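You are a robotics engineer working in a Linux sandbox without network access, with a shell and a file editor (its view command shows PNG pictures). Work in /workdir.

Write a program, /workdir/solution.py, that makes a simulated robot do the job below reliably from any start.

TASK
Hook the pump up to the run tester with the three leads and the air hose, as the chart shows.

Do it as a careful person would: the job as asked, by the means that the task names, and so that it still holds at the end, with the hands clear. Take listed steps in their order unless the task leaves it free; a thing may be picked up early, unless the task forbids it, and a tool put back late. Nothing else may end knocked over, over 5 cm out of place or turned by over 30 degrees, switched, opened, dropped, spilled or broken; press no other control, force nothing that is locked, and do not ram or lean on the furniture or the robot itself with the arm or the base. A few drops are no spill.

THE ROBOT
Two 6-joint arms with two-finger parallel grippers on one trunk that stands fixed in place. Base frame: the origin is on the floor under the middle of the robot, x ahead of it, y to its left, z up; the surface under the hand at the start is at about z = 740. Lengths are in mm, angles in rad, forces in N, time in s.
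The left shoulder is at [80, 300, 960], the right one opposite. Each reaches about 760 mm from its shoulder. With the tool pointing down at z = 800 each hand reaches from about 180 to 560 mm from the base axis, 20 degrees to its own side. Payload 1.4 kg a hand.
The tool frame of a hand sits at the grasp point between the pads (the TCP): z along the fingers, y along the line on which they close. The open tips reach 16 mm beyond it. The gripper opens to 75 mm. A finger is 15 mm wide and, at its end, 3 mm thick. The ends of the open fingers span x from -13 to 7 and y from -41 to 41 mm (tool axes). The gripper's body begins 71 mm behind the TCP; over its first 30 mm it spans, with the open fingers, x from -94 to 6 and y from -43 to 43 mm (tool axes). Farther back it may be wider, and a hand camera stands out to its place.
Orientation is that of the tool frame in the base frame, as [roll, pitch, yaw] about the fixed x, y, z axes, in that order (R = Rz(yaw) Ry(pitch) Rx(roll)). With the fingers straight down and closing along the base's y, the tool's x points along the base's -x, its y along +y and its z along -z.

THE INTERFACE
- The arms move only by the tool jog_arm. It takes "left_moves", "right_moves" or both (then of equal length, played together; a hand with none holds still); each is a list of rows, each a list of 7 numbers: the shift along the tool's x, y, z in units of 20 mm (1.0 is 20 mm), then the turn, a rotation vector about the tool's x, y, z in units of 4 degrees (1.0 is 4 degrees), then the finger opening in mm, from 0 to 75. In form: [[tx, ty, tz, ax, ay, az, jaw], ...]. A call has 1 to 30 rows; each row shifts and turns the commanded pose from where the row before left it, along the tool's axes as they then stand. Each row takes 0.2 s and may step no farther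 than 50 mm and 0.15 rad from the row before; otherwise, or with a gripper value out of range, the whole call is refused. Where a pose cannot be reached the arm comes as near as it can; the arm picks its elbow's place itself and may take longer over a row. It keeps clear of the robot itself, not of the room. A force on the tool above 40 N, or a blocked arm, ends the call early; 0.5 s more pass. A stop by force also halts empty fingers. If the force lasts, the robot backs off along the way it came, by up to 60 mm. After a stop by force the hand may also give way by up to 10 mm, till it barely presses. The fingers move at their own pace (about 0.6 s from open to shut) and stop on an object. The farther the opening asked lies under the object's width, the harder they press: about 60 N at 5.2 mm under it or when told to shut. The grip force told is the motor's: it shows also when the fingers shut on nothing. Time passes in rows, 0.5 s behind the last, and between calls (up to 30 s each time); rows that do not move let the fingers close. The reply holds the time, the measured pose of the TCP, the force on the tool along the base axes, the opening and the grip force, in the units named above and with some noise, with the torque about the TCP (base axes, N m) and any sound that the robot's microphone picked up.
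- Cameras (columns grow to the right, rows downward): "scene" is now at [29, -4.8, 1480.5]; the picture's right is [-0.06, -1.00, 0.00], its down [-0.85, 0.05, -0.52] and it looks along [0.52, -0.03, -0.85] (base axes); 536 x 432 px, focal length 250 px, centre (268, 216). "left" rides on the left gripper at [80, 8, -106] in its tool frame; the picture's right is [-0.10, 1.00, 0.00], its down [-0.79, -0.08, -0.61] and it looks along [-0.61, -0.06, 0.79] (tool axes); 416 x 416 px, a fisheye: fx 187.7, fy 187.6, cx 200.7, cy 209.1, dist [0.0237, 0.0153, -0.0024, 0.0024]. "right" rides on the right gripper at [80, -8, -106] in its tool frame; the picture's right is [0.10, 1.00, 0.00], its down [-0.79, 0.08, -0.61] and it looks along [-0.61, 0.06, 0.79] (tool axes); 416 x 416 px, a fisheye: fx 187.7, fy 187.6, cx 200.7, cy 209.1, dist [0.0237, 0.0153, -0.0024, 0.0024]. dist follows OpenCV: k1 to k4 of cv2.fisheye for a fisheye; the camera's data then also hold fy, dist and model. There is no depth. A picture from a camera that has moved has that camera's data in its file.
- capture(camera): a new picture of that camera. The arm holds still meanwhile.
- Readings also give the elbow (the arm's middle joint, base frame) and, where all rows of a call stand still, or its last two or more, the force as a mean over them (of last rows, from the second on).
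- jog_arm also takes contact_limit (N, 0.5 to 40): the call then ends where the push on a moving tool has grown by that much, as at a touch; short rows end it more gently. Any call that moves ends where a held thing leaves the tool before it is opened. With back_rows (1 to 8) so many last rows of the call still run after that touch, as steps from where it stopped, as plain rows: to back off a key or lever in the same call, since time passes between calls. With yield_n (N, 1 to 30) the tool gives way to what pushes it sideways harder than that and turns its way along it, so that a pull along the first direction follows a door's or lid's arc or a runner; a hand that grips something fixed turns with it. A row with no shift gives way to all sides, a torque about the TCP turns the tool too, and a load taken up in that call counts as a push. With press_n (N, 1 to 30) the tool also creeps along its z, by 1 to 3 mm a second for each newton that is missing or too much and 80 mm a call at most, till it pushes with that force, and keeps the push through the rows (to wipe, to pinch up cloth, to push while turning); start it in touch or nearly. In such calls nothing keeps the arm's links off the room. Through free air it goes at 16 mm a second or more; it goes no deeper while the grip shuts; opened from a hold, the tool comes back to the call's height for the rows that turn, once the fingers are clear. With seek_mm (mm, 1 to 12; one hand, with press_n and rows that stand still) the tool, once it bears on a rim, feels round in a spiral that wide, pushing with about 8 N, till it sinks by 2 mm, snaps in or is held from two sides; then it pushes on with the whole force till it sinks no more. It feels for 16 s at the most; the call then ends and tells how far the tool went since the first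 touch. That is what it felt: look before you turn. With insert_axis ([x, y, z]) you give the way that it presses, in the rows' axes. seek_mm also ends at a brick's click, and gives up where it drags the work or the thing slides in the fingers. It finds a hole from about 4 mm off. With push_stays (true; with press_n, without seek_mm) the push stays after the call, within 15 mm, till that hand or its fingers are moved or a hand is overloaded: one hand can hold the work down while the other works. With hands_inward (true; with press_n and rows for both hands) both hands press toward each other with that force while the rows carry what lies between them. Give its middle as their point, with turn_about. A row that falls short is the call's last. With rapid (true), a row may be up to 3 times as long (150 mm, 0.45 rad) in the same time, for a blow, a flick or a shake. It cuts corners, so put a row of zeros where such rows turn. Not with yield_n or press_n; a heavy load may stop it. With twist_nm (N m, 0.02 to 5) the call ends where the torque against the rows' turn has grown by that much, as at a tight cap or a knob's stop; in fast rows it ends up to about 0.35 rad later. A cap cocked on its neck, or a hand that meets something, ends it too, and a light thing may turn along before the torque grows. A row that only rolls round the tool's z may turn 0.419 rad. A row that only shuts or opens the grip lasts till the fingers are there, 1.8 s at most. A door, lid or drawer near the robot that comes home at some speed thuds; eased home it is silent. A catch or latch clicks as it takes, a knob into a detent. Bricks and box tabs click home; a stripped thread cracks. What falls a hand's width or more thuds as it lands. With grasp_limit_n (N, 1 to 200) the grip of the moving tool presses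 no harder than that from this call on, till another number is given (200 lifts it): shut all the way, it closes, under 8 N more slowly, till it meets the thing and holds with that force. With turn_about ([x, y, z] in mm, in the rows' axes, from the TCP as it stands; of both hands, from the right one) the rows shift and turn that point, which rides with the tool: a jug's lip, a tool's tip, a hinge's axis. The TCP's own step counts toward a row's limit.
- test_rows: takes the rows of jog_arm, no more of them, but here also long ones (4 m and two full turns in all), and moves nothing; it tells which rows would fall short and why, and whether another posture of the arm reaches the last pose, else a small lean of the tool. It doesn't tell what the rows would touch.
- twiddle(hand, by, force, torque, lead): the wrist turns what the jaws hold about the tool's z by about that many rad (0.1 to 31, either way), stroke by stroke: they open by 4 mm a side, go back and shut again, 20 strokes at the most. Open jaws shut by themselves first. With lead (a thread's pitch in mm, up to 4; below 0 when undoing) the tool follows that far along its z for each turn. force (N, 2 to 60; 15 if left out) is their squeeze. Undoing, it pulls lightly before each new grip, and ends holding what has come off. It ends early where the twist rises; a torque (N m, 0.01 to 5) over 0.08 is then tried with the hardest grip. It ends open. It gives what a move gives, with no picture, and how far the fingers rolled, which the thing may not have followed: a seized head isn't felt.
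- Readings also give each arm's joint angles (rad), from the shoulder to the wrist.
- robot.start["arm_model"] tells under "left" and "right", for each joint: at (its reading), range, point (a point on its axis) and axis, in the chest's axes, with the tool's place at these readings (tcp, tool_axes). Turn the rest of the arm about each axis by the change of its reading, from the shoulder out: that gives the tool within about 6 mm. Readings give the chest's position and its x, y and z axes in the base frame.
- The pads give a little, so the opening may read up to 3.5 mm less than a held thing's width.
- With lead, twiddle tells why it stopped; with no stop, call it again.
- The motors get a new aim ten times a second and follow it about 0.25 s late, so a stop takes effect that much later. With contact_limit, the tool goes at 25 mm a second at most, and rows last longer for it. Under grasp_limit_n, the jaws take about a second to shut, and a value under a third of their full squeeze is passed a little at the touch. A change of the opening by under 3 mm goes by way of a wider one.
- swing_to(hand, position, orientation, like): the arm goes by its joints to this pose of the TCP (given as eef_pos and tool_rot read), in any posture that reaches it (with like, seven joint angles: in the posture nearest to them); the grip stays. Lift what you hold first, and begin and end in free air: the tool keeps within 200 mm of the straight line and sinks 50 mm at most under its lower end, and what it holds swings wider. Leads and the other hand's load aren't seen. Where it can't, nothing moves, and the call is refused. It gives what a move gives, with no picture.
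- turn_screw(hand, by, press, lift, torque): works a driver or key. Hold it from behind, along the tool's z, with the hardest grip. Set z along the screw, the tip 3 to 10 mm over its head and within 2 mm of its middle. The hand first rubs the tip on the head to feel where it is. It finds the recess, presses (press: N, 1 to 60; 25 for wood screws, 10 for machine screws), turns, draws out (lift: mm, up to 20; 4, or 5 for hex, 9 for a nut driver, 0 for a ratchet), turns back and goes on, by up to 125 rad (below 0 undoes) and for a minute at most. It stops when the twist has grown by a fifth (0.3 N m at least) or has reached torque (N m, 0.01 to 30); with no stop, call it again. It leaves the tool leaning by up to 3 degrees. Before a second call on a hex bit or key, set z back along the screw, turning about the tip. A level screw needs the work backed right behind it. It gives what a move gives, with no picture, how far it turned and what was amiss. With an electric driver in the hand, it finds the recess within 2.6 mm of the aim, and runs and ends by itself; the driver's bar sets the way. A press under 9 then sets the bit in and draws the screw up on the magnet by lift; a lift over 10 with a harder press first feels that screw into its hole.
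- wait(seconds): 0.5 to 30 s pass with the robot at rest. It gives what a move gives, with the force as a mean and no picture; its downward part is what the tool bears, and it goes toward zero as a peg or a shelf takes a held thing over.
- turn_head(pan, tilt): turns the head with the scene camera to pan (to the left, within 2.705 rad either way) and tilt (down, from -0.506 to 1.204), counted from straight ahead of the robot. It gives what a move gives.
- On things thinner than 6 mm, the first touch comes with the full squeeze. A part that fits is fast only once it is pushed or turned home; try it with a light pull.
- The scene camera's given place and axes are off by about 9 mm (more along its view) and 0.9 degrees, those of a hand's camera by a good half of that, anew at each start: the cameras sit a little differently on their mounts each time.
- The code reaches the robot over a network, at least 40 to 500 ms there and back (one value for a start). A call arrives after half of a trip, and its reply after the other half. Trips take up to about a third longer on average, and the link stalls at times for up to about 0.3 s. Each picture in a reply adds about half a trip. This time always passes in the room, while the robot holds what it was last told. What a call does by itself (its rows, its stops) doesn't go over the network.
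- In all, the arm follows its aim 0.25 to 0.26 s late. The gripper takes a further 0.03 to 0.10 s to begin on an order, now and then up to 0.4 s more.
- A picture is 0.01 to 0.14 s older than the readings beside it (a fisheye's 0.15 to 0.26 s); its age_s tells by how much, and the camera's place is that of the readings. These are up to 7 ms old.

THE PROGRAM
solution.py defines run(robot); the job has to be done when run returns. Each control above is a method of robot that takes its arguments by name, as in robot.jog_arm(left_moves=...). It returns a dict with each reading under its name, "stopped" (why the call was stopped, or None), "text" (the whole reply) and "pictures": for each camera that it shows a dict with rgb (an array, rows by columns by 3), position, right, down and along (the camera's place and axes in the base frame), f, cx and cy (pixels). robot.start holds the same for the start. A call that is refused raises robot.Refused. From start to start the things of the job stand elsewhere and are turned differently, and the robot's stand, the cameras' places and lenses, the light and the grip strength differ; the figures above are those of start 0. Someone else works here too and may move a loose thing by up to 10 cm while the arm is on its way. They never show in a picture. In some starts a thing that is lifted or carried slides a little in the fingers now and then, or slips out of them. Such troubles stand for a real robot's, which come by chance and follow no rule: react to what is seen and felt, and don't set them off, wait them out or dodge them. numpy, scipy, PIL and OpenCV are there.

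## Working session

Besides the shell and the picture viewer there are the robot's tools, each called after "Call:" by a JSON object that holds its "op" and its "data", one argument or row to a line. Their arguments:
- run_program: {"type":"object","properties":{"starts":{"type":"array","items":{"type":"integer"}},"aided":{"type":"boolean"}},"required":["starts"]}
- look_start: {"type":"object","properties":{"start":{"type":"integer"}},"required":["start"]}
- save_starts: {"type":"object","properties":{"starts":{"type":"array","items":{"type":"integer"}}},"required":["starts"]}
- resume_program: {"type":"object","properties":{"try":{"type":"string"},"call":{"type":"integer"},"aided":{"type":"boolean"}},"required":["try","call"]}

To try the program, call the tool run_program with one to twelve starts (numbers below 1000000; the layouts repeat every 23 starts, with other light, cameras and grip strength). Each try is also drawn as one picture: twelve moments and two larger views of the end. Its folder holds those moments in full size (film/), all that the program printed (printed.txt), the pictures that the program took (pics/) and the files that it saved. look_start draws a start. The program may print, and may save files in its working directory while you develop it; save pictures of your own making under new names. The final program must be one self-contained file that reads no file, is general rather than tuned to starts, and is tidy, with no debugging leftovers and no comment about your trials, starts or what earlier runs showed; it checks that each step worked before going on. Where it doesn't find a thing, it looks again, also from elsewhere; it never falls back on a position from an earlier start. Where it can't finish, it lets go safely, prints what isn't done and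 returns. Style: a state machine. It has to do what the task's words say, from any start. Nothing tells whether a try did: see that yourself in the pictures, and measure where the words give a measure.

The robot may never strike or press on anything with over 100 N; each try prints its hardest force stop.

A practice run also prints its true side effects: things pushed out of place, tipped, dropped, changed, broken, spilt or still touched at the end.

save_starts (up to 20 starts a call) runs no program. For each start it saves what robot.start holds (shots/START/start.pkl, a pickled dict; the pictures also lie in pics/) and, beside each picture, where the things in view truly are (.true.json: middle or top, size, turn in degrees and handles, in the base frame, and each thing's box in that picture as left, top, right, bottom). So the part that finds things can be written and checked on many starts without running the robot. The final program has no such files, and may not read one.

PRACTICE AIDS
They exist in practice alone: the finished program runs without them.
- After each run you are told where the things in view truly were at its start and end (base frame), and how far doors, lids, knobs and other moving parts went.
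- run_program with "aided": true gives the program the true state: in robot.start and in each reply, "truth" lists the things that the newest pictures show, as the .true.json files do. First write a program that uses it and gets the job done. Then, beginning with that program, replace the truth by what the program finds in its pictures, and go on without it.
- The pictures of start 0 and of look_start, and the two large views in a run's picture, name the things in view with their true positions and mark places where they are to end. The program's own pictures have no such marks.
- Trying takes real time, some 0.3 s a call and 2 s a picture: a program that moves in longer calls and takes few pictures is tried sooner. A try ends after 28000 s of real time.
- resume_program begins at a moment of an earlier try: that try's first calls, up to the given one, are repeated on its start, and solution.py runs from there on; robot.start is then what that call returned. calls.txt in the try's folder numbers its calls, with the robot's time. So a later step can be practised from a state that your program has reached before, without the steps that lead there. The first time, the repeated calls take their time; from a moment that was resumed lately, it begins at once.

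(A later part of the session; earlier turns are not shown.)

```bash
cd /workdir && cp -r src dev/src_v5 && python3 dev/brief.py 029 | cut -c1-330 | grep -E "#####|!!|<|REGRIP|RESEAT|PUT_DOWN|FISH|SEARCH|miss"
```

```text
##### 029_start25
#117 purp plug R-5 (465,233,25)>START !! pick: the fingers came down on something
#384 VERIFY !! All eight plugs are home. !! real 2604 t 1285 calls 392 pics 69 plugged [2, 2, 2, 2] setbacks [0, 0, 1, 0] rounds 17
##### 029_start27
#179 red plug R-6 (395,273,59)>LINE o11 miss0(-6,-4,-3) z3.0/p18 OK12
#310 VERIFY !! All eight plugs are home. !! real 2120 t 976 calls 317 pics 59 plugged [2, 2, 2, 2] setbacks [0, 0, 0, 0] rounds 12
##### 029_start28
#101 purp plug L-8 (480,372,-56)>Z2 o11 <blocked> OK12
#146 blue pull L113 (442,93,99) l-25>(310,35,99) o2 !! lay_down: the cable is caught PUT_DOWN
#355 VERIFY !! All eight plugs are home. !! real 2425 t 1144 calls 362 pics 63 plugged [2, 2, 2, 2] setbacks [0, 1, 0, 0] rounds 15
##### 029_start30
#78 hose pull R107 (532,-205,97)>(310,70,97) o4 <out of reach> <out of reach> <out of reach> !! lay_down: the arm fell short PUT_DOWN <out of reach> <out of reach> <out of reach> <out of reach> <out of reach> <out of reach>
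#107 <out of reach> hose plug R-5 (468,-63,72)>FLOW o14 OK15
#308 blue plug R9 (316,-81,54)>NEUTRAL <passed its limit> o11 OK15
#347 blue move R41 (448,-261,-88) l0>(394,-280,-60) o11 !! lay_down: the cable is caught PUT_DOWN
#371 blue plug L-8 (413,-209,-96)>U2 o11 miss0(-9,3,-4) miss0(-10,0,-4) miss0(-12,1,-6) OK18
#437 VERIFY !! All eight plugs are home. !! real 2657 t 1237 calls 444 pics 71 plugged [2, 2, 2, 2] setbacks [0, 1, 0, 1] rounds 16
##### 029_start31
#238 hose plug R3 (351,-133,83)>OUT o14 miss0(-8,-3,-8) miss0(11,-23,-23) <passed its limit> miss0(12,-26,-10) miss0(3,0,-6) OK18
#381 VERIFY !! All eight plugs are home. !! real 2698 t 1214 calls 388 pics 63 plugged [2, 2, 2, 2] setbacks [0, 0, 0, 0] rounds 13
##### 029_start33
#205 purp !! inspect: no plug of the purple lead lies here purple (361,327,107) R
#216 SEARCH purp pull L96 (411,205,128) l-25>(310,105,128) o0 !! lay_down: the cable is caught PUT_DOWN
#293 red plug L-8 (453,285,-1)>U1 o11 miss0(-4,2,-4) miss0(-2,1,-3) miss0(-4,2,-4) miss0(-7,2,-7) miss0(-12,1,-10) OK15
#396 hose move R229 (363,-13,96) l25>(394,175,60) !! pick: the fingers came down on something
#408 SEARCH hose plug R254 (361,-11,97)>FLOW !! pick: the fingers shut to 26.7 mm
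#424 hose move R275 (347,3,113) l25>(394,175,60) !! pick: the fingers came down on something
#436 hose move R76 (377,-53,120) l25>(394,175,60) !! pick: the fingers shut to 9.4 mm
#450 hose pull R287 (382,-46,88) l0>(310,-175,88) !! pick: the fingers came down on something
#461 hose plug R308 (344,0,120)>FLOW !! pick: the fingers shut to 27.7 mm
#474 hose pull L290 (384,-91,109) l-25>(310,210,109) !! pick: the fingers came down on something
#484 hose move L319 (346,0,115) l0>(394,175,60) !! pick: the fingers came down on something
#494 hose pull R214 (220,76,90) l0>(282,-280,90) !! pick: the fingers shut to 0.0 mm
#507 hose pull R218 (213,118,91) l0>(310,-315,91) !! pick: the fingers shut to 0.1 mm <out of reach>
#520 hose pull L110 (416,-134,104) l-25>(282,245,104) !! pick: the fingers came down on something
#592 hose move L134 (364,33,-88) l25>(422,-175,-30) o14 !! lay_down: the cable is caught PUT_DOWN
#654 VERIFY !! All eight plugs are home. !! real 4438 t 2226 calls 661 pics 110 plugged [2, 2, 2, 2] setbacks [0, 0, 2, 12] rounds 32
##### 029_start35
#75 purp move L49 (563,383,-77) l25>(422,245,-30) !! pick: the fingers came down on something
#87 purp move L87 (563,385,-77) l25>(422,245,-30) !! pick: the fingers came down on something
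#116 purp plug L-7 (632,411,-1)>Z2 o11 REGRIP miss0(-2,0,-2) miss0(-2,2,-5) miss0(-5,3,-8) z-3.0/p-8 miss0(-10,1,-8) OK15
#195 purp plug R-2 (426,242,37)>START o11 !! bring: the cable is caught aside(422,140,60) !! lay_down: the cable is caught PUT_DOWN
#272 hose pull R161 (430,-144,46) l25>(422,0,46) !! pick: the fingers shut to 1.9 mm
#302 hose pull R111 (360,31,68) l25>(282,-210,68) !! pick: the fingers shut to 0.0 mm
#316 hose pull L220 (350,23,64) l-25>(282,-210,64) !! pick: the fingers shut to 0.0 mm
#328 hose plug L-7 (329,-55,-64)>OUT !! pick: the fingers shut to 4.6 mm
#569 hose pull L97 (349,-230,158) l-49>(366,-70,158) !! pick: the fingers shut to 0.1 mm
#601 hose !! inspect: no plug of the air hose lies here hose (386,7,-145) R
#607 hose plug L-7 (407,-151,-48)>OUT o14 miss0(-4,3,-3) miss0(-4,0,-7) miss0(-3,2,-2) None !! measure: the plug does not show between the fingers aside(394,-210,-60)
#682 hose plug L-7 (395,-246,-23)>OUT !! pick: the fingers came down on something
#738 VERIFY !! All eight plugs are home. !! real 4518 t 2362 calls 745 pics 110 plugged [2, 2, 2, 2] setbacks [0, 0, 4, 8] rounds 33
##### 029_start36
#54 hose plug R19 (506,-122,91)>FLOW o14 miss5(-13,-1,-7) OK15
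#83 hose plug L7 (481,-165,-59)>OUT !! pick: the fingers came down on something
#127 hose plug L37 (456,-193,-55)>OUT o14 None !! measure: the plug does not show between the fingers aside(478,140,0)
#300 purp plug L-2 (448,347,-31)>START o11 !! bring: the cable is caught aside(394,35,-60) !! lay_down: the cable is caught PUT_DOWN
#435 red plug L-1 (422,431,-47)>LINE o11 z-1.8/p8 miss0(-1,1,-6) OK12
#475 VERIFY !! All eight plugs are home. !! real 3191 t 1453 calls 482 pics 77 plugged [2, 2, 2, 2] setbacks [0, 0, 2, 2] rounds 21
##### 029_start38
#78 purp plug L-7 (421,279,23)>Z2 o11 miss0(-14,1,-8) OK0
#112 purp plug R-2 (409,200,57)>START o11 miss0(-6,-2,-7) miss0(-5,-4,-5) miss0(-7,-2,-7) miss0(-7,-5,-6) OK15
#222 blue move R164 (369,-115,-63) l-49>(366,140,-60) <left the tool> !! pick: the fingers shut to 0.0 mm
#235 blue plug L252 (371,-126,-64)>U2 o11 !! measure: the plug sits too far askew aside(422,245,-60)
#278 blue move L40 (408,151,-70) l25>(422,245,-30) <out of reach> <out of reach> <out of reach> <out of reach> <out of reach> !! pick: the fingers came down on something
#295 blue move L85 (408,151,-70) l25>(422,245,-30) <out of reach> <out of reach> !! pick: the fingers came down on something
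#639 VERIFY !! All eight plugs are home. !! real 4173 t 2162 calls 646 pics 98 plugged [2, 2, 2, 2] setbacks [0, 4, 0, 0] rounds 27
##### 029_start40
#57 purp move L61 (502,340,-109) l20>(422,105,30) !! pick: the fingers came down on something
#125 purp !! inspect: no plug of the purple lead lies here purple (403,24,73) L
#265 hose plug R3 (395,-92,72)>OUT o14 <left the tool> !! bring: stopped in row 3 (right hand): the held thing left th
#282 hose plug R48 (393,-87,83)>OUT o14 REGRIP OK18
#397 SEARCH FISH pull L216 (344,144,92) l-25>(310,-210,92) o3 !! lay_down: the cable is caught PUT_DOWN
#431 SEARCH FISH pull L224 (391,-53,99) l-49>(338,-140,99) o0 !! lay_down: the arm fell short PUT_DOWN
#464 SEARCH FISH pull R138 (381,-10,59) l25>(282,-210,59) o2 <passed its limit>
#535 VERIFY !! All eight plugs are home. !! real 3582 t 1867 calls 542 pics 98 plugged [2, 2, 2, 2] setbacks [0, 0, 4, 1] rounds 23
##### 029_start42
#152 hose plug L-4 (450,-22,-26)>OUT o14 miss0(-4,10,-17) miss0(-7,4,-1) REGRIP OK22
#289 purp plug R3 (392,-420,-21)>Z2 o11 miss9(-9,-1,-2) z0.0/p10 OK15
#345 red move L51 (370,86,-107) l0>(422,70,60) o11 !! lay_down: the cable is caught PUT_DOWN
#437 red pull L101 (412,223,52) l25>(366,420,52) <out of reach> <out of reach> !! pick: the arm fell short
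#449 red pull L138 (409,218,44) l25>(310,140,44) <out of reach> <out of reach> !! pick: the arm fell short
#463 red pull L183 (410,219,46) l25>(310,140,46) <out of reach> <out of reach> !! pick: the arm fell short
#538 blue plug L-3 (399,-105,30)>U2 !! pick: the fingers came down on something
#574 red pull L207 (337,324,134) l-25>(282,105,134) o0 <out of reach> <out of reach> !! lay_down: the arm fell short PUT_DOWN <out of reach>
#593 <out of reach> red move R229 (406,269,94)>(394,140,60) o11 !! lift: the cable is caught PUT_DOWN
#669 VERIFY !! All eight plugs are home. !! real 4307 t 2134 calls 676 pics 104 plugged [2, 2, 2, 2] setbacks [6, 1, 0, 0] rounds 30
##### 029_start43
#354 VERIFY RESEAT REGRIP OK12
#372 VERIFY !! All eight plugs are home. !! real 2413 t 1138 calls 379 pics 66 plugged [2, 2, 2, 2] setbacks [0, 0, 0, 0] rounds 16
```

```bash
cd /workdir && cat src/c_panel.py src/d_plugs.py; cut -c1-150 src/y_faces.py | head -20
```

```text
# ------------------------------------------------------------------- panels

class Panel:
    """A front panel.  Its frame is that of its leftmost socket."""

    def __init__(self, face, left, top, sockets, height, solids):
        picture = cv2.imdecode(np.frombuffer(base64.b64decode(face), np.uint8), cv2.IMREAD_COLOR)
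        self.rgb = picture[..., ::-1].astype(np.float32)
        self.left, self.top, self.sockets, self.height, self.solids = left, top, sockets, height, solids
        self.points = self.grid(1)
        self.middle = self.points.mean((0, 1))
        self.pose = None

    def grid(self, step, wide=0, high=0):
        rows, columns = self.rgb.shape[:2]
        z, y = np.meshgrid(self.top - np.arange(-high, rows + high, step),
                           self.left - np.arange(-wide, columns + wide, step), indexing='ij')
        return np.stack([np.zeros_like(y), y, z], -1).astype(float)

    def search(self, view, guesses, wide, high):
        """The best match within wide and high of any guessed pose, and its score."""
        size = view.pixel_size(guesses[len(guesses) // 2][:3, 3])
        step = max(2, int(size))
        face = blur(self.rgb, 0.8 * size)[::step, ::step]
        points = self.grid(step, wide, high)
        best = -1, None
        for guess in guesses:
            scores = cv2.matchTemplate(view.sample(view.rgb, carry(guess, points)), face, cv2.TM_CCOEFF_NORMED)
            _, score, _, (column, row) = cv2.minMaxLoc(scores)
            if score > best[0]:
                best = score, guess @ shift(0, wide - column * step, high - row * step)
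        return best

    def align(self, view, pose, blurs, trust=0.0):
        """Fit the face to the picture; trust holds its turn near the given one."""
        start = pose
        for sigma in blurs:
            image = blur(gray(view.rgb), sigma)
            size = view.pixel_size(carry(pose, self.middle))
            face = blur(gray(self.rgb), np.sqrt(max(0, (sigma ** 2 + 0.4) * size ** 2 - 0.4)))
            down, across = np.gradient(face)
            ridge = cv2.Laplacian(blur(face, 0.8), -1)
            weights = np.ones_like(face)
            for _ in range(12):
                world = carry(pose, self.points)
                seen = view.sample(view.free, world) > 0.99
                if seen.mean() < 0.15:
                    return pose, 0.0
                points, value, weight = self.points[seen], face[seen], weights[seen]
                found = view.sample(image, world, cv2.INTER_CUBIC)[seen]
                plane = np.column_stack([np.ones(len(points)), points[:, 1:] / 100])
                light = np.column_stack([plane * value[:, None], plane, ridge[seen]])
                for _ in range(2):
                    gains = np.linalg.lstsq(light * weight[:, None], found * weight, rcond=None)[0]
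                    error = found - light @ gains
                    spread = 2.2 * np.median(np.abs(error)) + 0.12 * abs(gains[0]) * value.std() + 0.1
                    weight = 1 / (1 + (error / spread) ** 2)
                weights[seen] = weight
                sight = points - (inv(pose) @ view.pose)[:3, 3]
                slope = np.column_stack([np.zeros(len(points)), across[seen], down[seen]])
                slope[:, 0] = -(slope * sight).sum(1) / sight[:, 0]
                slope *= (plane @ gains[:3])[:, None]
                system = np.hstack([slope, np.radians(np.cross(points, slope)), light]) * (weight / spread)[:, None]
                hold = trust * np.eye(3, system.shape[1], 3)
                step = np.linalg.lstsq(np.vstack([system, hold]),
                                       np.r_[error * weight / spread, trust * rotvec(inv(pose) @ start)], rcond=None)[0]
                pose = pose @ shift(*step[:3]) @ turn(*step[3:6])
                if np.abs(step[:6]).max() < 0.02:
                    break
        covariance = np.cov(found, value, aweights=weight)
        match = covariance[0, 1] / np.sqrt(covariance[0, 0] * covariance[1, 1] + 1e-9)
        return pose, match


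def make_panels():
    """Solids are boxes in the panel's frame: x from, to, y from, to, z from, to."""
    pump = Panel(PUMP_FACE, 18, 33, {'U1': 0, 'U2': 28, 'Z2': 56, 'OUT': 88}, 60,
                 [(0, 120, -110, 20, -60, 36), (-10, 125, -162, 62, -60, -46), (8, 120, -160, 52, -60, 170)])
    tester = Panel(TESTER_FACE, 32, 84, {'START': 0, 'LINE': 36, 'NEUTRAL': 72, 'FLOW': 120}, 62,
                   [(0, 190, -158, 36, -62, 90), (15, 110, 30, 60, -62, 0)])
    return pump, tester


# -------------------------------------------------------------------- leads

PIN = 14.0
MAT = np.array([65, 120, 115], np.float32)
MAT_HUE = np.array([-0.478, -0.043], np.float32)


@dataclass(eq=False)
class Lead:
    """A lead or hose: its hue beside the mat's, its plugs' outline and its two sockets."""
    name: str
    hue: tuple
    outline: tuple
    labels: dict
    plugged: set = field(default_factory=set)
    phantoms: list = field(default_factory=list)
    setbacks: int = 0

    @property
    def radius(self):
        return max(self.outline[1])

    @property
    def thickness(self):
        return 2 * self.outline[1][-1]

    @property
    def wanting(self):
        return [panel for panel in self.labels if panel not in self.plugged]

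    def socket(self, panel):
        return panel.pose @ shift(y=-panel.sockets[self.labels[panel]])

    def tint(self, hues):
        """From 0 to 1: how much of this lead's colour each pixel holds."""
        ratio = (hues[..., 0] + 1j * hues[..., 1]) / complex(*self.hue)
        share = np.clip(1.5 * ratio.real - 0.25, 0, 1) * np.clip(2.2 - np.abs(np.angle(ratio)) / 0.17, 0, 1)
        return share.astype(np.float32)


def make_leads(pump, tester):
    """The chart.  An outline is the radius at distances behind the shoulder."""
    banana = (0, 24, 28, 36, 38), (6.5, 6.5, 3, 3, 2)
    coupling = (0, 4, 5, 17, 18, 24, 27, 36), (6.5, 6.5, 8, 8, 6.5, 6.5, 4, 3.5)
    return [Lead('red lead', (1.35, 0.07), banana, {pump: 'U1', tester: 'LINE'}),
            Lead('blue lead', (0.19, 0.76), banana, {pump: 'U2', tester: 'NEUTRAL'}),
            Lead('purple lead', (0.68, 0.6), banana, {pump: 'Z2', tester: 'START'}),
            Lead('air hose', (0.41, -0.72), coupling, {pump: 'OUT', tester: 'FLOW'})]


def hues_of(rgb):
    """Each pixel's colour, less its brightness, counted from the mat's."""
    return (rgb[..., [0, 2]] - rgb[..., 1:2]) / (rgb.mean(-1, keepdims=True) + 15) - MAT_HUE


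def corners(box):
    return np.array(list(product(*np.reshape(box, (3, 2)))), float)


def filled(vertices):
    """Points on all the lines between the corners of a convex part."""
    first, second = np.triu_indices(len(vertices), 1)
    part = np.array([0.25, 0.5, 0.75])[:, None, None]
    points = np.vstack([vertices, *(vertices[first] * part + vertices[second] * (1 - part))])
    return points[np.sort(np.unique(np.round(points / 12), axis=0, return_index=True)[1])]


def blot(mask, pixels):
    cv2.fillConvexPoly(mask, cv2.convexHull(pixels.round().astype(np.int32)), 0)


class Ground:
    """A piece of the table as a view shows it, seen from above at 1 px a mm."""

    def __init__(self, view, low, high, leads, solids):
        self.view, self.low = view, np.round(low)
        y, x = np.mgrid[0:int(high[1] - low[1]), 0:int(high[0] - low[0])]
        points = np.stack([x + self.low[0], y + self.low[1], np.full(x.shape, TABLE + 7)], -1)
        rgb = np.maximum(view.sample(view.rgb, points, cv2.INTER_CUBIC), 0)
        self.seen = view.sample(view.free, points) > 0.99
        green = self.seen & (rgb[..., 1] > 1.3 * rgb[..., 0]) & (np.abs(rgb[..., 2] / (rgb[..., 1] + 1) - 0.96) < 0.2)
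        self.balance = MAT / np.median(rgb[green], 0) if green.sum() > 500 else np.ones(3, np.float32)
        rgb *= self.balance
        hues = hues_of(rgb)
        self.tints = {lead: lead.tint(hues) for lead in leads}
        self.cables = np.max(list(self.tints.values()), 0)
        self.thin = {lead: cv2.morphologyEx(tint, cv2.MORPH_TOPHAT, cv2.getStructuringElement(
            cv2.MORPH_ELLIPSE, (int(lead.thickness + 4) | 1,) * 2)) for lead, tint in self.tints.items()}
        self.metal = np.clip((rgb.min(2) - 75) / 50, 0, 1)
        self.things = (blur(np.linalg.norm(hues, axis=2), 1) > 0.17).astype(np.float32)
        hidden = shaded(view.pose[:3, 3], points[::3, ::3], solids)
        self.open = blur(cv2.resize(1 - hidden.astype(np.float32), x.shape[::-1]), 7)
        self.open *= blur(green.astype(np.float32), 12) > 0.1

    def at(self, image, points, beyond=0.0):
        """What a map holds at a 2D array of points."""
        return cv2.remap(image, (points[..., :2] - self.low).astype(np.float32), None, cv2.INTER_LINEAR,
                         borderValue=beyond)

    def space(self, lead=None):
        """The distance from the nearest thing, leaving out a lead."""
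        taken = self.things > 0.5
        if lead:
            taken &= cv2.dilate(self.tints[lead], np.ones((9, 9))) < 0.2
        return cv2.distanceTransform((~taken & self.seen).astype(np.uint8), cv2.DIST_L2, 5)

    def crowding(self, handle, width, opening, span):
        """From 0 to 1: how plainly a cable lies where fingertips that span a handle would come down and close."""
        near = width / 2 + 1.5 + self.view.pixel_size(handle[:3, 3])
        along, across = np.mgrid[span[0] - 2:span[1] + 2, near:max(near + 2, opening / 2 + 4) + 0.1]
        shares = [self.at(self.cables, carry(handle, np.stack([along, side * across, 0 * along], -1))) for side in (1, -1)]
        return np.clip(2 * max(blur(share, 1.5).max() for share in shares) - 0.35, 0, 1)

    def plugs(self, lead):
        """The lead's plugs that lie here, as (score, pose), the best first."""
        smooth = blur(self.tints[lead], 4.5)
        peaks = (smooth == cv2.dilate(smooth, np.ones((15, 15)))) & (smooth > 0.33) & (self.open > 0.25)
        crossed = np.max([thin for other, thin in self.thin.items() if other is not lead], 0)
        found = [self.fit_plug(lead, self.low + [column, row], crossed)
                 for row, column in sorted(np.argwhere(peaks), key=lambda peak: -smooth[tuple(peak)])[:14]]
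        kept = []
        for score, pose in sorted(found, key=lambda plug: -plug[0]):
            if score > 0.45 and all(distance(pose @ shift(-12), other @ shift(-12)) > 11 for _, other in kept):
                kept.append((score, pose))
        return kept

    def loose_plugs(self, lead):
        """The likeliest plugs, as many as the lead has loose, less those that a close look has ruled out."""
        return [pose for score, pose in self.plugs(lead)
                if score > 0.6 and all(distance(pose, phantom) > 25 for phantom in lead.phantoms)][:len(lead.wanting)]

    def fit_plug(self, lead, middle, crossed):
        """The best match of a plug near a place; a misfit counts less where a cable plainly crosses."""
        size = self.view.pixel_size(np.r_[middle, TABLE])
        least = self.tints[lead] * self.seen
        most = np.where(self.seen, least - np.float32(max(0, 0.75 - size / 4)) * self.thin[lead], 0.6)
        across, along = np.mgrid[-12:12.1:1.5, -42:16.1:1.5]
        soft = np.hypot(0.55 * size, 0.5) / 1.5
        radius = np.interp(-along, *lead.outline)
        body = blur(np.clip((radius - np.abs(across)) / 1.5 + 0.5, 0, 1) * np.clip(0.5 - along / 1.5, 0, 1), soft).ravel()
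        pin = blur(((np.abs(across) < 2.5) & (along > 1) & (along < PIN)).astype(float), soft).ravel()
        pin = pin / pin.sum() - (along.ravel() > 0) / (along > 0).sum()
        weights = np.where((np.abs(across) > lead.radius + 1) | (along < -36), 0.45, 1 + (along > 2)).ravel()
        local = (along + 12 + 1j * across).ravel()
        place, angle = complex(*middle), 0.0
        for reach, angles in ((5, np.arange(0, 360, 15)), (2.4, np.arange(-9, 10, 3)), (0.8, np.arange(-3, 4))):
            steps = np.linspace(-reach, reach, 5)
            places, angles = (a.ravel() for a in np.meshgrid(place + (steps + 1j * steps[:, None]), angle + angles))
            points = places[:, None] + np.exp(1j * np.radians(angles))[:, None] * local
            points = np.stack([points.real, points.imag], -1)
            misfit = (np.maximum(body - self.at(least, points), 0) ** 2 * (1 - 0.7 * self.at(crossed, points))
                      + np.maximum(self.at(most, points, 0.6) - body, 0) ** 2)
            scores = (0.85 - misfit @ weights / (body ** 2 @ weights)
                      + np.clip(self.at(self.metal, points) @ pin, 0, 0.5) * 0.5)
            best = scores.argmax()
            place, angle = places[best], angles[best]
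        return scores[best], shift(place.real, place.imag, TABLE + lead.radius) @ turn(z=angle) @ shift(12)

    def trail(self, lead, plug):
        """Points along the cable that leaves a plug, as far as it can be followed."""
        tint, bends = np.minimum(blur(self.tints[lead], 1.2), 0.4), np.arange(-24, 25, 3)
        turns, ahead = np.array([turn(z=bend) for bend in bends]), np.outer(np.arange(4, 25, 3), [-1, 0, 0])
        poses, lost = [plug @ shift(-32)], 0
        while len(poses) < 32 and lost < 3:
            shares = self.at(tint, carry(poses[-1] @ turns, ahead)).mean(1)
            best = (shares - 0.002 * np.abs(bends)).argmax()
            poses.append(poses[-1] @ turns[best] @ shift(-8))
            lost = lost + 1 if shares[best] < 0.08 else 0
        return np.array(poses)

    def strands(self, lead):
        """Handles along the lead's cable: poses like those of a plug lying in its place."""
        tint = blur(self.tints[lead], 1.5) * (self.open > 0.9)
        down, across = np.gradient(tint)
        double = blur(across ** 2 - down ** 2, 6) + 2j * blur(across * down, 6)
        straight = np.abs(double) > 0.6 * blur(across ** 2 + down ** 2, 6)
        middles = np.argwhere((tint > 0.25) & straight & (tint >= cv2.dilate(tint, np.ones((3, 3))) - 0.03))
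        kept = []
        for row, column in sorted(middles, key=lambda middle: -tint[tuple(middle)]):
            if all(np.hypot(row - other[0], column - other[1]) > 22 for other in kept):
                kept.append((row, column))
        return [shift(*self.low + [column, row], TABLE + lead.thickness / 2)
                @ turn(z=np.angle(double[row, column], deg=True) / 2 + 90) @ shift(12) for row, column in kept]


def dip(pitch):
    """The pose that turns a plug pin down about its middle."""
    return shift(-12) @ turn(y=pitch) @ shift(12)


def gap_of(view, balance, lead, socket):
    """How far a plug stands out of a socket, by its front edge as seen from above; None if it is not there."""
    x, y = np.mgrid[-22:14:0.25, -3:4:1.5]
    rgb = view.sample(view.rgb, carry(socket, np.stack([x, y, 0 * x], -1))) * balance
    if lead.tint(hues_of(rgb))[x < -5].mean() < 0.15:
        return None
    colour = blur((rgb[..., [0, 2]] - rgb[..., 1:2]) @ np.add(lead.hue, MAT_HUE), 4).mean(1)
    edge = x[40 + np.diff(colour[40:]).argmin(), 0]
    return 0.9 * lead.radius - lead.outline[0][np.argmax(lead.outline[1])] - edge


def seat_of(view, balance, lead, plug):
    """How a held plug lies off its expected pose, by its outline from behind; None if it is not there."""
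    z, y = np.mgrid[20:-20:-0.25, 15:-15:-0.25]
    rgb = view.sample(view.rgb, carry(plug, np.stack([0 * z - 12, y, z], -1)), cv2.INTER_CUBIC)
    rgb, core = np.maximum(rgb, 0) * balance, np.hypot(y, z + 1) < 6
    if lead.tint(hues_of(rgb))[core].mean() < 0.3:
        return None
    colour = np.add(lead.hue, MAT_HUE)
    share = (rgb[..., [0, 2]] - rgb[..., 1:2]) @ colour / (colour @ colour) / (rgb.mean(-1) + 40)
    share = np.clip(share / max(np.percentile(share[core], 30), 0.1), 0, 1).astype(np.float32)
    eye = (inv(plug) @ view.pose)[:3, 3]
    z, y, along = z[24:-24, 12:-12, None], y[24:-24, 12:-12, None], np.arange(0, 30, 2)
    best = -1, None
    for pitch in range(-16, 23, 2):
        sights = carry(dip(pitch), np.outer(along, [-1, 0, 0])) - eye
        scales = (-12 - eye[0]) / sights[:, 0]
        discs = eye + sights * scales[:, None]
        outline = (np.interp(along, *lead.outline) * scales - np.hypot(y - discs[:, 1], z - discs[:, 2])).max(-1)
        for inside in (outline - 0.4, outline, outline + 0.4):
            edge = inside * np.exp(-inside ** 2)
            edge = np.where(edge > 0, edge / edge[edge > 0].sum(), -edge / edge[edge < 0].sum())
            _, score, _, (_, row) = cv2.minMaxLoc(cv2.matchTemplate(share, edge.astype(np.float32), cv2.TM_CCORR))
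            score -= 0.07 * (pitch != 0)
            if score > best[0]:
                best = score, shift(z=6 - row / 4) @ dip(pitch)
    return best[1]


# --------------------------------------------- the two front panels, 1 px a mm

PUMP_FACE = """
/9j/4AAQSkZJRgABAQAAAQABAAD/2wBDAAYEBQYFBAYGBQYHBwYIChAKCgkJChQODwwQFxQYGBcUFhYaHSUfGhsjHBYWICwgIyYnKSopGR8tMC0oMCUo
KSj/2wBDAQcHBwoIChMKChMoGhYaKCgoKCgoKCgoKCgoKCgoKCgoKCgoKCgoKCgoKCgoKCgoKCgoKCgoKCgoKCgoKCgoKCj/wAARCAAwAH8DASIAAhEB
AxEB/8QAHAAAAQUBAQEAAAAAAAAAAAAABQABAgMGBAcI/8QAMxAAAQMEAQMCBQMBCQAAAAAAAQIDBAAFBhESEyExB1EUFkFhkxVVcSIXMjVSY4GhscH/
xAAaAQEAAgMBAAAAAAAAAAAAAAAAAgMBBAUG/8QAIxEAAgIBAwMFAAAAAAAAAAAAAAECEQMEEzEFElIUMlGRsf/aAAwDAQACEQMRAD8AyPp9ZpGW5H+m
LuLkUdNTnUCeXj6arc2701jzrxcrZHyWV8Tb+PW3GGv6hsaPKgHoASfUAkjywv8A8r0gTF4nn+SS7lAnORbkhpUd2Owp0KKUkFJ14NSKmzAPYxZ2LK9c
3sqmpYaeWxwEPa1KT50AfH3o8z6WCTYRdIuRyFMqY66AqOASOOxvvXbFaftPpVdGbjAlpnXRchcdhEdTi08z2CtD+n/ethicxMr06Q0GZLLsaF0XUvsq
bIUEd9bHegs8qawdlrCo2R3PIJTLLqUlTbccLIJOh9aIXX05iWt+1sysmmBdyXwZ1GBG9b79+1aKRbJd39CokaAyt6SGUOBtI7q4q2QPvqlPuDmVX/FP
062XJCLW4ZEtUiOpsI0nXEb8n+KCzDwcYtU27s29GRXRvruKZYfdg8WnVjyEq33olM9M3Y+WwLKL88UyY63i6WhtPE+NUfsl2GSZmzOv8O5RUxXyi3Qk
w1htB8dRata3WouwV/arYux7wX/+xSxZ5lkWDxMfeWibeb0tCUdRTrMDm2kfdW64X8bsrMGDKTkN1f8AjEF1ppqAVL4Dyoj6Ct96i30y8hYx6WzcWrKg
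B2Y6xGWvr/UNggePeqsyy8ORbfbrDCmxYklstuzRBWVMtDsUpGt7NLABiemUW446q8W7Jn345ZU6jbAG9A9jXnGIW97IbuuE7OWwlKCorCd+K+krCzAj
YAtm0IkJhtRnEpMhsoWTo7JBr539MGFSchmR0nipyO4kK9ia1Ndklj08pxdNFmFKU0mG2MStkh9TLeUcnU72OA768696scwqA1HZfXkqg09vpq6f97Xt
RcWW5zINstq7emKYaiVSeQ0oaPjXfvVtrtV0LloiyYXRat61KU8VghY+mhXlH1HUc7v4dHZh4mbRi0CTGkqt+RrkOMoKykN+1ZzHn1uFwPOFQB13r1W3
25+BZ76H2gjqrcWgjXdJFeQ2EaQ9v/NXe6DrsmaU++VpGnrMSilSB9uuMy2SfiLdJdjP61zbVo6oocyyU+b5P/MaAnzS1s6Hmuyawe+c8l3/AI7cPzKq
LmYZG42pC75PUhQ0QXj3FB3GHG08lpGvB0Qdfz7VVQBmJlN/hx0MRbxOZZQNJQh0gAfarTmWS/vtw/MqgNTaZW6CUAaHkk6H/NAG/nLJSO99uH5jXOvJ
b45Mblru0xUltJSh0unkkHyAaErSUKKVAgjsQaagD4zLJQdi+3D8xpDMslG9Xy4d/wDWNAANnQHc1a4w42nkoDXg6IOv5oAuvLchcQpC71OUhQ0QXToi
```

```bash
cd /workdir && cat dev/t60.py dev/t61.py; grep -n "out of reach" runs/029_start30/out.txt | cut -c1-420 | head -12; grep -n "out of reach" runs/029_start42/out.txt | cut -c1-420 | head -4;  grep -n "out of reach" runs/029_start38/out.txt | cut -c1-420 | head -8
```

```text
import sys,pickle,numpy as np
from core import *
np.set_printoptions(suppress=True,linewidth=220,precision=2)
run=sys.argv[1]; arm=sys.argv[2]; lo,hi=int(sys.argv[3]),int(sys.argv[4])
st,log=pickle.load(open(f'../runs/{run}/calls.pkl','rb'))
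for n in range(lo,hi+1):
    k,kw,r=log[n-1]
    rows=kw.get(arm+'_moves')
    if k=='capture': print(n,'capture'); continue
    print(n,k,len(rows) if rows else None,{a:b for a,b in kw.items() if 'moves' not in a},'t',r['t'],'pos',r[arm+'_eef_pos'],'rot',np.degrees(r[arm+'_tool_rot']),'q',r[arm+'_joint angles'],'F',r[arm+'_force'],'elb',r[arm+'_elbow'],(r['stopped'] or '')[:40])
print(st['arm_model'][arm])
"commanded path of calls"
import sys,pickle,numpy as np
from core import *
np.set_printoptions(suppress=True,linewidth=220,precision=0)
run=sys.argv[1]; arm=sys.argv[2]; lo,hi=int(sys.argv[3]),int(sys.argv[4])
st,log=pickle.load(open(f'../runs/{run}/calls.pkl','rb'))
def P(r):
    T=shift(*r[arm+'_eef_pos']); T[:3,:3]=Rotation.from_euler('xyz',r[arm+'_tool_rot']).as_matrix(); return T
for n in range(lo,hi+1):
    k,kw,r=log[n-1]; rows=kw.get(arm+'_moves')
    if not rows: continue
    T=P(log[n-2][2]) if arm+'_eef_pos' in log[n-2][2] else P(log[n-3][2]); out=[]
    for i,w in enumerate(rows):
        T=T@shift(*np.array(w[:3])*20)@turn(*np.array(w[3:6])*4)
        if i%4==3 or i==len(rows)-1: out.append('(%.0f,%.0f,%.0f|%.0f)'%(*T[:3,3],np.degrees(np.arctan2(T[0,1]*-1,T[1,1]))))
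    print(n,' '.join(out),'->',np.array(r[arm+'_eef_pos']),r[arm+'_force'])
39:   < 98 jog_arm {'contact_limit': 10} ['right hand out of reach, approached as far as the arm can: row 16 (row 16: the arm would meet the other arm; short by 3.0 mm and 0.0 rad)']
40:   < 99 jog_arm {'contact_limit': 10} ['right hand out of reach, approached as far as the arm can: row 1 (row 1: the arm would meet the other arm; short by 39.0 mm and 0.017 rad)']
41:   < 100 jog_arm {'contact_limit': 10} ['right hand out of reach, approached as far as the arm can: row 1 (row 1: the arm would meet the other arm; short by 14.0 mm and 0.017 rad)']
44:   < 101 jog_arm {'contact_limit': 10} ['right hand out of reach, approached as far as the arm can: row 1 (row 1: the arm would meet the other arm; short by 10.0 mm and 0.0 rad)']
45:   < 102 jog_arm {'contact_limit': 10} ['right hand out of reach, approached as far as the arm can: row 1 (row 1: the arm would meet the other arm; short by 13.0 mm and 0.0 rad)']
46:   < 103 jog_arm {'contact_limit': 7} ['right hand out of reach, approached as far as the arm can: row 1 (row 1: the arm would meet the other arm; short by 4.0 mm and 0.0 rad)']
47:   < 104 jog_arm {'contact_limit': 7} ['right hand out of reach, approached as far as the arm can: row 1 (row 1: the arm would meet the other arm; short by 4.0 mm and 0.0 rad)']
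50:   < 105 jog_arm {} ['left hand out of reach, approached as far as the arm can: row 1 (row 1: the arm would meet the other arm; short by 12.0 mm and 0.0 rad)']
51:   < 107 jog_arm {} ['right hand out of reach, approached as far as the arm can: row 2 (row 2: the arm would meet the other arm; short by 11.0 mm and 0.0 rad)']
53:   < 108 jog_arm {} ['left hand out of reach, approached as far as the arm can: row 1 (row 1: the arm would meet the other arm; short by 21.0 mm and 0.0 rad)']
450:   < 446 jog_arm {} ['left hand out of reach, approached as far as the arm can: row 13 (row 13: the arm would meet the other arm; short by 23.0 mm and 0.017 rad)']
451:   < 447 jog_arm {} ['left hand out of reach, approached as far as the arm can: row 1 (row 1: the arm would meet the other arm; short by 14.0 mm and 0.0 rad)']
460:   < 460 jog_arm {} ['left hand out of reach, approached as far as the arm can: row 13 (row 13: the arm would meet the other arm; short by 25.0 mm and 0.017 rad)']
461:   < 461 jog_arm {} ['left hand out of reach, approached as far as the arm can: row 1 (row 1: the arm would meet the other arm; short by 14.0 mm and 0.0 rad)']
287:   < 289 jog_arm {} ['left hand out of reach, approached as far as the arm can: row 6 (row 6: the arm would meet the other arm; short by 3.0 mm and 0.0 rad)']
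289:   < 290 jog_arm {} ['left hand out of reach, approached as far as the arm can: row 7 (row 7: the arm would meet the other arm; short by 3.0 mm and 0.0 rad)']
291:   < 291 jog_arm {} ['left hand out of reach, approached as far as the arm can: row 7 (row 7: the arm would meet the other arm; short by 4.0 mm and 0.0 rad)']
293:   < 292 jog_arm {'contact_limit': 7} ['left hand out of reach, approached as far as the arm can: row 1 (row 1: the arm would meet the other arm; short by 4.0 mm and 0.0 rad)']
294:   < 293 jog_arm {'contact_limit': 7} ['left hand out of reach, approached as far as the arm can: row 1 (row 1: the arm would meet the other arm; short by 4.0 mm and 0.0 rad)']
305:   < 308 jog_arm {'contact_limit': 7} ['left hand out of reach, approached as far as the arm can: row 3 (row 3: the arm would meet the other arm; short by 4.0 mm and 0.0 rad)']
306:   < 309 jog_arm {'contact_limit': 7} ['left hand out of reach, approached as far as the arm can: row 1 (row 1: the arm would meet the other arm; short by 4.0 mm and 0.0 rad)']
```

```bash
cd /workdir/dev && python3 t60.py 029_start30 right 94 102 | cut -c1-260 | head -9; python3 t60.py 029_start30 left 97 98 | cut -c1-260 | head -2; echo; python3 t60.py 029_start42 left 444 447 | cut -c1-260| head -4;  python3 t60.py 029_start42 right 446 446 | cut -c1-260| head -1; echo; python3 t60.py 029_start38 left 288 293 | cut -c1-260| head -6;  python3 t60.py 029_start38 right 290 290 | cut -c1-260| head -1
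```

```text
94 jog_arm 9 {'contact_limit': 7} t 257.9 pos [535.3, -228.4, 757.5] rot [179.51  50.59 -83.94] q [-0.058, 1.204, 0.0, 0.951, 1.197, 0.707, -1.836] F [2.3, 0.8, 1.1] elb [326.3, -317.0, 1050.8] stopped in row 9 (right hand): the force
95 jog_arm 3 {} t 259.1 pos [534.8, -228.3, 756.9] rot [179.51  50.31 -83.48] q [-0.056, 1.204, 0.0, 0.951, 1.199, 0.712, -1.841] F [-1.8, 0.5, 4.4] elb [326.7, -314.6, 1053.9] 
96 jog_arm 2 {} t 260.3 pos [534.1, -229.2, 756.7] rot [178.99  49.85 -83.88] q [-0.056, 1.206, 0.0, 0.948, 1.204, 0.721, -1.84] F [-1.6, -0.1, 3.7] elb [326.7, -314.6, 1053.9] 
97 jog_arm 2 {'contact_limit': 10} t 262.7 pos [530.5, -228.2, 775.9] rot [177.56  50.02 -84.57] q [-0.054, 1.176, 0.0, 0.929, 1.274, 0.721, -1.847] F [-5.5, 1.1, 0.4] elb [321.8, -313.3, 1061.2] 
98 jog_arm 29 {'contact_limit': 10} t 273.5 pos [407.9, -102.7, 821.6] rot [174.81  40.16 -86.92] q [0.328, 0.576, 0.0, 1.782, 0.672, 0.873, -1.29] F [2.5, -5.8, -1.3] elb [215.2, -245.9, 1182.3] 
99 jog_arm 8 {'contact_limit': 10} t 274.3 pos [408.0, -102.7, 821.4] rot [174.81  40.22 -86.8 ] q [0.328, 0.578, 0.0, 1.782, 0.67, 0.873, -1.29] F [2.1, -4.5, -1.2] elb [215.2, -245.9, 1182.3] 
100 jog_arm 13 {'contact_limit': 10} t 275.0 pos [407.9, -102.7, 821.4] rot [174.81  40.22 -86.8 ] q [0.328, 0.578, 0.0, 1.782, 0.67, 0.873, -1.29] F [2.1, -4.4, -2.5] elb [215.2, -245.9, 1182.3] 
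101 jog_arm 2 {'contact_limit': 10} t 275.8 pos [407.9, -102.7, 821.5] rot [174.81  40.22 -86.8 ] q [0.328, 0.578, 0.0, 1.782, 0.67, 0.873, -1.29] F [2.9, -4.8, -1.4] elb [215.2, -245.9, 1182.3] 
102 jog_arm 4 {'contact_limit': 10} t 276.6 pos [407.9, -102.6, 821.5] rot [174.81  40.22 -86.8 ] q [0.328, 0.578, 0.0, 1.782, 0.67, 0.873, -1.29] F [2.3, -4.2, -2.0] elb [215.2, -245.9, 1182.3] 
97 jog_arm None {'contact_limit': 10} t 262.7 pos [451.7, -46.9, 874.6] rot [-178.48   13.64  152.06] q [0.716, 1.161, 0.0, 0.438, 1.307, 1.599, 0.222] F [0.6, -0.4, 0.3] elb [258.2, 130.3, 1065.3] 
98 jog_arm None {'contact_limit': 10} t 273.5 pos [449.1, -31.3, 874.1] rot [179.68  11.   152.18] q [0.702, 1.161, 0.0, 0.438, 1.356, 1.618, 0.215] F [-0.2, 2.4, 1.8] elb [261.7, 132.1, 1066.3] 

444 jog_arm None {} t 1327.0 pos [207.2, 540.2, 999.3] rot [-177.9    20.91 -123.01] q [-1.047, -0.129, 0.0, 1.871, 1.038, 1.517, -0.049] F [0.5, 0.3, 0.4] elb [55.1, 287.7, 1222.9] 
445 capture
446 jog_arm 18 {} t 1341.6 pos [402.7, 290.4, 889.5] rot [-178.99   20.34 -125.19] q [0.065, 0.225, 0.0, 1.927, 0.784, 1.862, 0.988] F [-1.5, 1.3, -0.1] elb [138.2, 297.2, 1215.3] 
447 jog_arm 10 {} t 1342.4 pos [402.7, 290.4, 889.5] rot [-178.99   20.34 -125.19] q [0.065, 0.225, 0.0, 1.927, 0.784, 1.862, 0.988] F [-0.4, 0.4, 0.5] elb [138.2, 297.2, 1215.3] 
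446 jog_arm None {} t 1341.6 pos [373.1, 180.9, 907.5] rot [-178.42   30.48 -119.18] q [0.997, 0.977, 0.0, 0.717, 0.913, 1.566, -0.056] F [-1.0, -2.9, -0.6] elb [190.2, -98.1, 1109.2] 

288 jog_arm 25 {} t 845.9 pos [419.4, 173.2, 808.9] rot [178.08  26.53 112.41] q [0.278, 0.429, 0.0, 2.03, 0.356, 1.236, -0.84] F [0.2, -0.7, 0.7] elb [186.8, 266.2, 1198.8] 
289 jog_arm 11 {} t 847.8 pos [415.3, 169.8, 788.8] rot [178.82  27.22 111.27] q [0.279, 0.475, 0.0, 2.063, 0.284, 1.213, -0.857] F [-1.8, -0.7, 0.7] elb [195.6, 261.4, 1195.4] 
290 jog_arm 11 {} t 849.9 pos [417.1, 166.8, 790.8] rot [178.13  27.62 111.21] q [0.286, 0.469, 0.0, 2.065, 0.272, 1.216, -0.846] F [0.3, -0.3, 0.8] elb [193.8, 264.4, 1196.6] 
291 jog_arm 11 {} t 851.9 pos [414.4, 168.3, 789.1] rot [178.82  27.1  111.5 ] q [0.286, 0.473, 0.0, 2.065, 0.283, 1.216, -0.848] F [-1.4, 0.6, -0.1] elb [194.9, 257.8, 1196.4] 
292 jog_arm 12 {'contact_limit': 7} t 852.8 pos [414.4, 168.3, 789.1] rot [178.82  27.1  111.5 ] q [0.286, 0.473, 0.0, 2.065, 0.283, 1.216, -0.848] F [-0.5, -0.6, 1.1] elb [194.9, 257.8, 1196.4] 
293 jog_arm 12 {'contact_limit': 7} t 853.7 pos [414.4, 168.3, 789.1] rot [178.82  27.1  111.5 ] q [0.286, 0.473, 0.0, 2.065, 0.283, 1.216, -0.848] F [-1.1, 0.3, 1.2] elb [194.9, 257.8, 1196.4] 
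290 jog_arm None {} t 849.9 pos [294.0, 184.2, 838.5] rot [-176.18  -15.93    3.09] q [1.267, 0.939, 0.0, 1.098, 0.941, 1.805, -1.957] F [0.0, 0.6, 0.6] elb [130.4, -78.4, 1115.3] 
```

```bash
cd /workdir && awk '/^== survey #238/,/^== release/' runs/029_start31/out.txt | cut -c1-230
```

```text
== survey #238 t=754 real=1627 air hose
  aim air hose [355.1 -137.5 748.0 | 97.0 0.0 0.0] right
== inspect #241 t=763 real=1655 air hose
  plan plug right cost 3 plug [351.1 -133.0 748.0 | 83.0 0.0 0.0] open 31 lean 49 gx -24.1 -> OUT
   true d [3.4 9.9 6. ] z 754.0 yaw -165.0 tilt 63
== pick #243 t=782 real=1676 air hose
   came [ 0.9  0.2 -1.3]
   < 246 jog_arm {'contact_limit': 7} ["stopped in row 7 (right hand): the force on the tool changed by as much as was asked; the commanded pose now lies on the row's line, as far along as the tool got"]
  touch [4.1 1.9 1.2] [ 0.5 -1.1 -0.7]
  pressed [3.5 0.7 0.1]
  grip (0,) 14.2 60.2 [3.  0.3 0. ] [0.2, 0.2, 5.1]
  opening 14.2 grasp [-23.4 0.0 7.7 | 180.0 49.5 180.0]
== lift #248 t=797 real=1704 air hose
== bring #250 t=802 real=1722 air hose
== measure #251 t=818 real=1804 air hose
   came [-2.2  2.7 -1.8]
  held z4.8/p0
  match 0.94
  match 0.94
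  socket [482.2 120.3 800.6 | -1.9 0.0 0.0] d [-1.9  2.4  0.2] true d [-6.1 12.4 -2.8] z 801.0 yaw 96.0 tilt 74
== enter #253 t=822 real=1824 air hose
   settled [-22.9 0.3 0.9 | 0.1 -0.0 -0.1]
   #255 bear [-3  0  1] 0 -> [-8.1 0.4 -0.3 | 0.5 0.9 -0.6] [-3.2, -3.2, 0.5] 14.2 []
   #256 bear [-6.1  0.4 -0.3] 5 -> [-6.2 -0.9 0.2 | 0.3 0.6 -0.5] [-6.2, -0.6, 0.3] 14.2 []
   #257 bear [-4.2 -0.9  0.2] 9 -> [-4.9 -2.4 0.3 | 0.1 0.5 -0.7] [-9.6, 1.0, -0.1] 14.2 []
== push #257 t=832 real=1851 air hose
   #258 bear [-2.9 -2.4  0.3] 12 -> [-4.0 -3.1 -0.8 | -0.1 0.5 -0.6] [-12.1, 1.4, 2.8] 14.2 []
   #259 bear [-2.  -2.4  0.3] 15 -> [-3.8 -4.2 -4.0 | -0.0 0.8 -0.8] [-16.6, -3.4, 3.0] 14.2 []
   #260 bear [-8.8 -1.2  0.1] 0 -> [-8.2 -3.2 -8.3 | 0.1 1.1 -0.4] [1.1, 1.0, -0.8] 14.2 []
== withdraw #260 t=837 real=1864 air hose
== measure #261 t=839 real=1868 air hose
   came [-4.5  2.1  7.1]
  held z2.0/p0
  match 0.94
  match 0.94
  socket [482.0 120.0 800.7 | -1.9 0.0 0.0] d [-2.1  2.1  0.2] true d [-6.  11.6  0. ] z 810.0 yaw 96.0 tilt 74
== enter #263 t=842 real=1880 air hose
   settled [-22.4 0.3 2.7 | 0.2 0.1 0.0]
   #265 bear [-3.   0.   2.5] 0 -> [-7.4 0.9 1.2 | 0.6 0.9 -0.6] [-0.6, 1.5, -0.6] 14.2 []
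   #266 bear [-5.4  0.9  1.2] 5 -> [-5.9 -0.7 1.4 | 0.2 0.6 -0.6] [-6.7, -1.1, 1.9] 14.2 []
   #267 bear [-3.9 -0.7  1.4] 9 -> [-4.2 -1.9 1.5 | -0.2 0.4 -0.5] [-13.0, -6.1, 1.7] 14.2 []
== push #267 t=852 real=1902 air hose
   #268 bear [-2.2 -1.9  1.5] 12 -> [-3.6 -3.1 1.3 | -0.0 0.4 -0.8] [-14.5, -2.2, 3.1] 14.2 []
   #269 bear [-1.6 -1.9  1.5] 15 -> [-3.1 -4.0 0.6 | 0.0 0.4 -0.9] [-15.9, 0.1, 4.5] 14.2 []
   #270 bear [-1.1 -1.9  1.5] 18 -> [-2.8 -4.9 -0.6 | -0.2 0.7 -1.2] [-19.4, -1.8, 5.9] 14.2 []
   #271 bear [-0.8 -1.9  1.5] 22 -> [17.0 -29.6 -31.4 | -3.2 1.6 -2.1] [-11.8, 0.0, 3.2] 14.2 []
   #272 bear [12.  -1.   0.8] 0 -> [11.0 -23.2 -23.2 | -1.4 2.7 -4.2] [0.5, -1.6, -3.2] 14.2 []
== withdraw #272 t=862 real=1926 air hose
== measure #273 t=864 real=1934 air hose
   came [-4.4 -0.4  3.5]
  held z4.2/p0
  match 0.92
  match 0.92
  socket [481.2 119.7 800.4 | -1.9 0.0 0.0] d [-2.9  1.8 -0.1] true d [-5.9 11.5 -2. ] z 807.0 yaw 94.0 tilt 81
== enter #275 t=868 real=1945 air hose
   settled [-22.1 1.0 1.9 | 0.3 0.1 0.3]
   settled [-23.3 -0.4 -0.1 | 0.0 0.1 0.1]
   #278 bear [-3  0  1] 0 -> [-7.1 0.4 0.3 | 0.3 0.4 -0.2] [-2.8, -1.4, 0.0] 14.2 []
   #279 bear [-5.1  0.4  0.3] 5 -> [-5.5 -0.9 1.2 | -0.0 0.3 -0.2] [-6.0, -2.3, 1.4] 14.2 []
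   #280 bear [-3.5 -0.9  1.2] 9 -> [-4.1 -2.5 1.8 | -0.3 0.1 -0.3] [-8.4, 2.2, 0.2] 14.2 []
== push #280 t=881 real=1973 air hose
   #281 bear [-2.1 -2.5  1.8] 12 -> [-3.2 -3.4 0.5 | -0.1 -0.1 -0.5] [-11.9, -0.4, 2.5] 14.2 []
   #282 bear [-1.2 -2.5  1.8] 15 -> [-3.0 -4.3 -0.9 | -0.1 0.0 -0.6] [-15.9, -3.1, 4.1] 14.2 []
   < 283 jog_arm {} ['stopped in row 3 (right hand): the force on the tool passed its limit at 40 N (the readings are from after the stop); the commanded pose is now the measured one']
   #283 bear [-1.  -2.5  1.8] 18 -> [12.6 -27.9 -27.0 | -2.0 2.8 -1.1] [1.3, 1.6, -0.4] 14.2 []
   #284 bear [ 7.6 -1.3  0.9] 0 -> [11.8 -25.9 -10.1 | -2.4 0.3 -4.6] [-0.1, -2.4, -0.3] 14.2 []
== withdraw #284 t=890 real=1994 air hose
== measure #285 t=892 real=2002 air hose
   came [-4.4 -0.1  4.2]
  held z-6.0/p0
  match 0.94
  match 0.94
  socket [483.0 120.0 800.7 | -1.9 0.0 0.0] d [-1.   2.1  0.2] true d [-6.8 12.3  7.8] z 807.0 yaw 91.0 tilt 87
== enter #287 t=896 real=2013 air hose
   settled [-23.4 0.1 -0.8 | 0.1 0.0 0.1]
   settled [-22.9 0.1 0.4 | 0.1 -0.1 -0.2]
   #290 bear [-3  0  1] 0 -> [-8.5 1.4 -0.5 | 0.6 0.6 -0.3] [-2.5, -3.1, 0.5] 14.2 []
   #291 bear [-6.5  1.4 -0.5] 5 -> [-7.2 0.2 0.1 | 0.1 0.3 -0.1] [-7.0, -0.2, -0.4] 14.2 []
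   #292 bear [-5.2  0.2  0.1] 9 -> [-5.5 -1.3 -0.0 | -0.2 0.3 -0.2] [-12.8, -3.9, 2.1] 14.2 []
== push #292 t=909 real=2041 air hose
   #293 bear [-3.5 -1.3 -0. ] 12 -> [-5.0 -2.1 -0.4 | -0.1 0.2 -0.3] [-13.3, -0.8, 2.5] 14.2 []
   #294 bear [-3.  -1.3 -0. ] 15 -> [-5.0 -3.1 -1.6 | -0.1 0.4 -0.4] [-16.0, -1.3, 3.7] 14.2 []
   #295 bear [-3.  -1.3 -0. ] 18 -> [6.0 -4.9 -7.8 | -0.9 0.5 1.3] [-11.2, 1.9, 3.0] 14.2 []
   #296 bear [ 1.  -0.7 -0. ] 0 -> [2.9 0.1 -6.0 | 0.1 0.8 0.9] [2.8, 2.6, -2.8] 14.2 []
== withdraw #296 t=915 real=2054 air hose
== measure #297 t=917 real=2060 air hose
   came [-23.3  -3.3   2.8]
  held z2.0/p0
  match 0.78
  match 0.78
  socket [488.2 119.3 801.5 | -1.9 0.0 0.0] d [4.1 1.4 1. ] true d [-8.9 13.  -0.5] z 805.0 yaw 91.0 tilt 92
== enter #299 t=920 real=2074 air hose
   settled [-25.0 0.5 -0.3 | 0.1 0.0 0.0]
   #301 bear [-3  0  1] 0 -> [-10.0 -0.1 -1.6 | 0.5 0.5 -1.6] [-5.4, -3.7, 2.2] 14.2 []
   #302 bear [-8.  -0.1 -1.6] 5 -> [-6.9 -1.6 -1.6 | -0.2 0.2 -0.5] [-4.9, -0.3, 1.3] 14.2 []
   #303 bear [-4.9 -1.6 -1.6] 9 -> [-3.2 -3.4 -1.0 | -0.4 -0.1 -0.5] [-10.3, -2.6, 0.6] 14.2 []
== push #303 t=931 real=2098 air hose
   #304 bear [-1.2 -3.4 -1. ] 12 -> [-1.7 -4.3 -1.6 | -0.3 0.1 -0.6] [-13.0, 0.4, 2.8] 14.2 []
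   #305 bear [ 0.3 -3.4 -1. ] 15 -> [-0.5 -5.2 -2.5 | -0.1 0.3 -1.0] [-16.2, -2.1, 5.4] 14.2 []
   < 306 jog_arm {} ['heard: snap']
   #306 bear [ 1.5 -3.4 -1. ] 18 -> [3.2 -5.6 -3.7 | -0.2 0.6 -0.6] [-17.7, -0.6, 8.8] 14.2 ['snap']
   #307 bear [-1.8 -1.7 -0.5] 0 -> [-0.3 -0.8 -1.6 | 0.3 0.4 -0.4] [-0.8, -4.7, 1.2] 14.2 ['snap']
== release #307 t=937 real=2112 air hose
```

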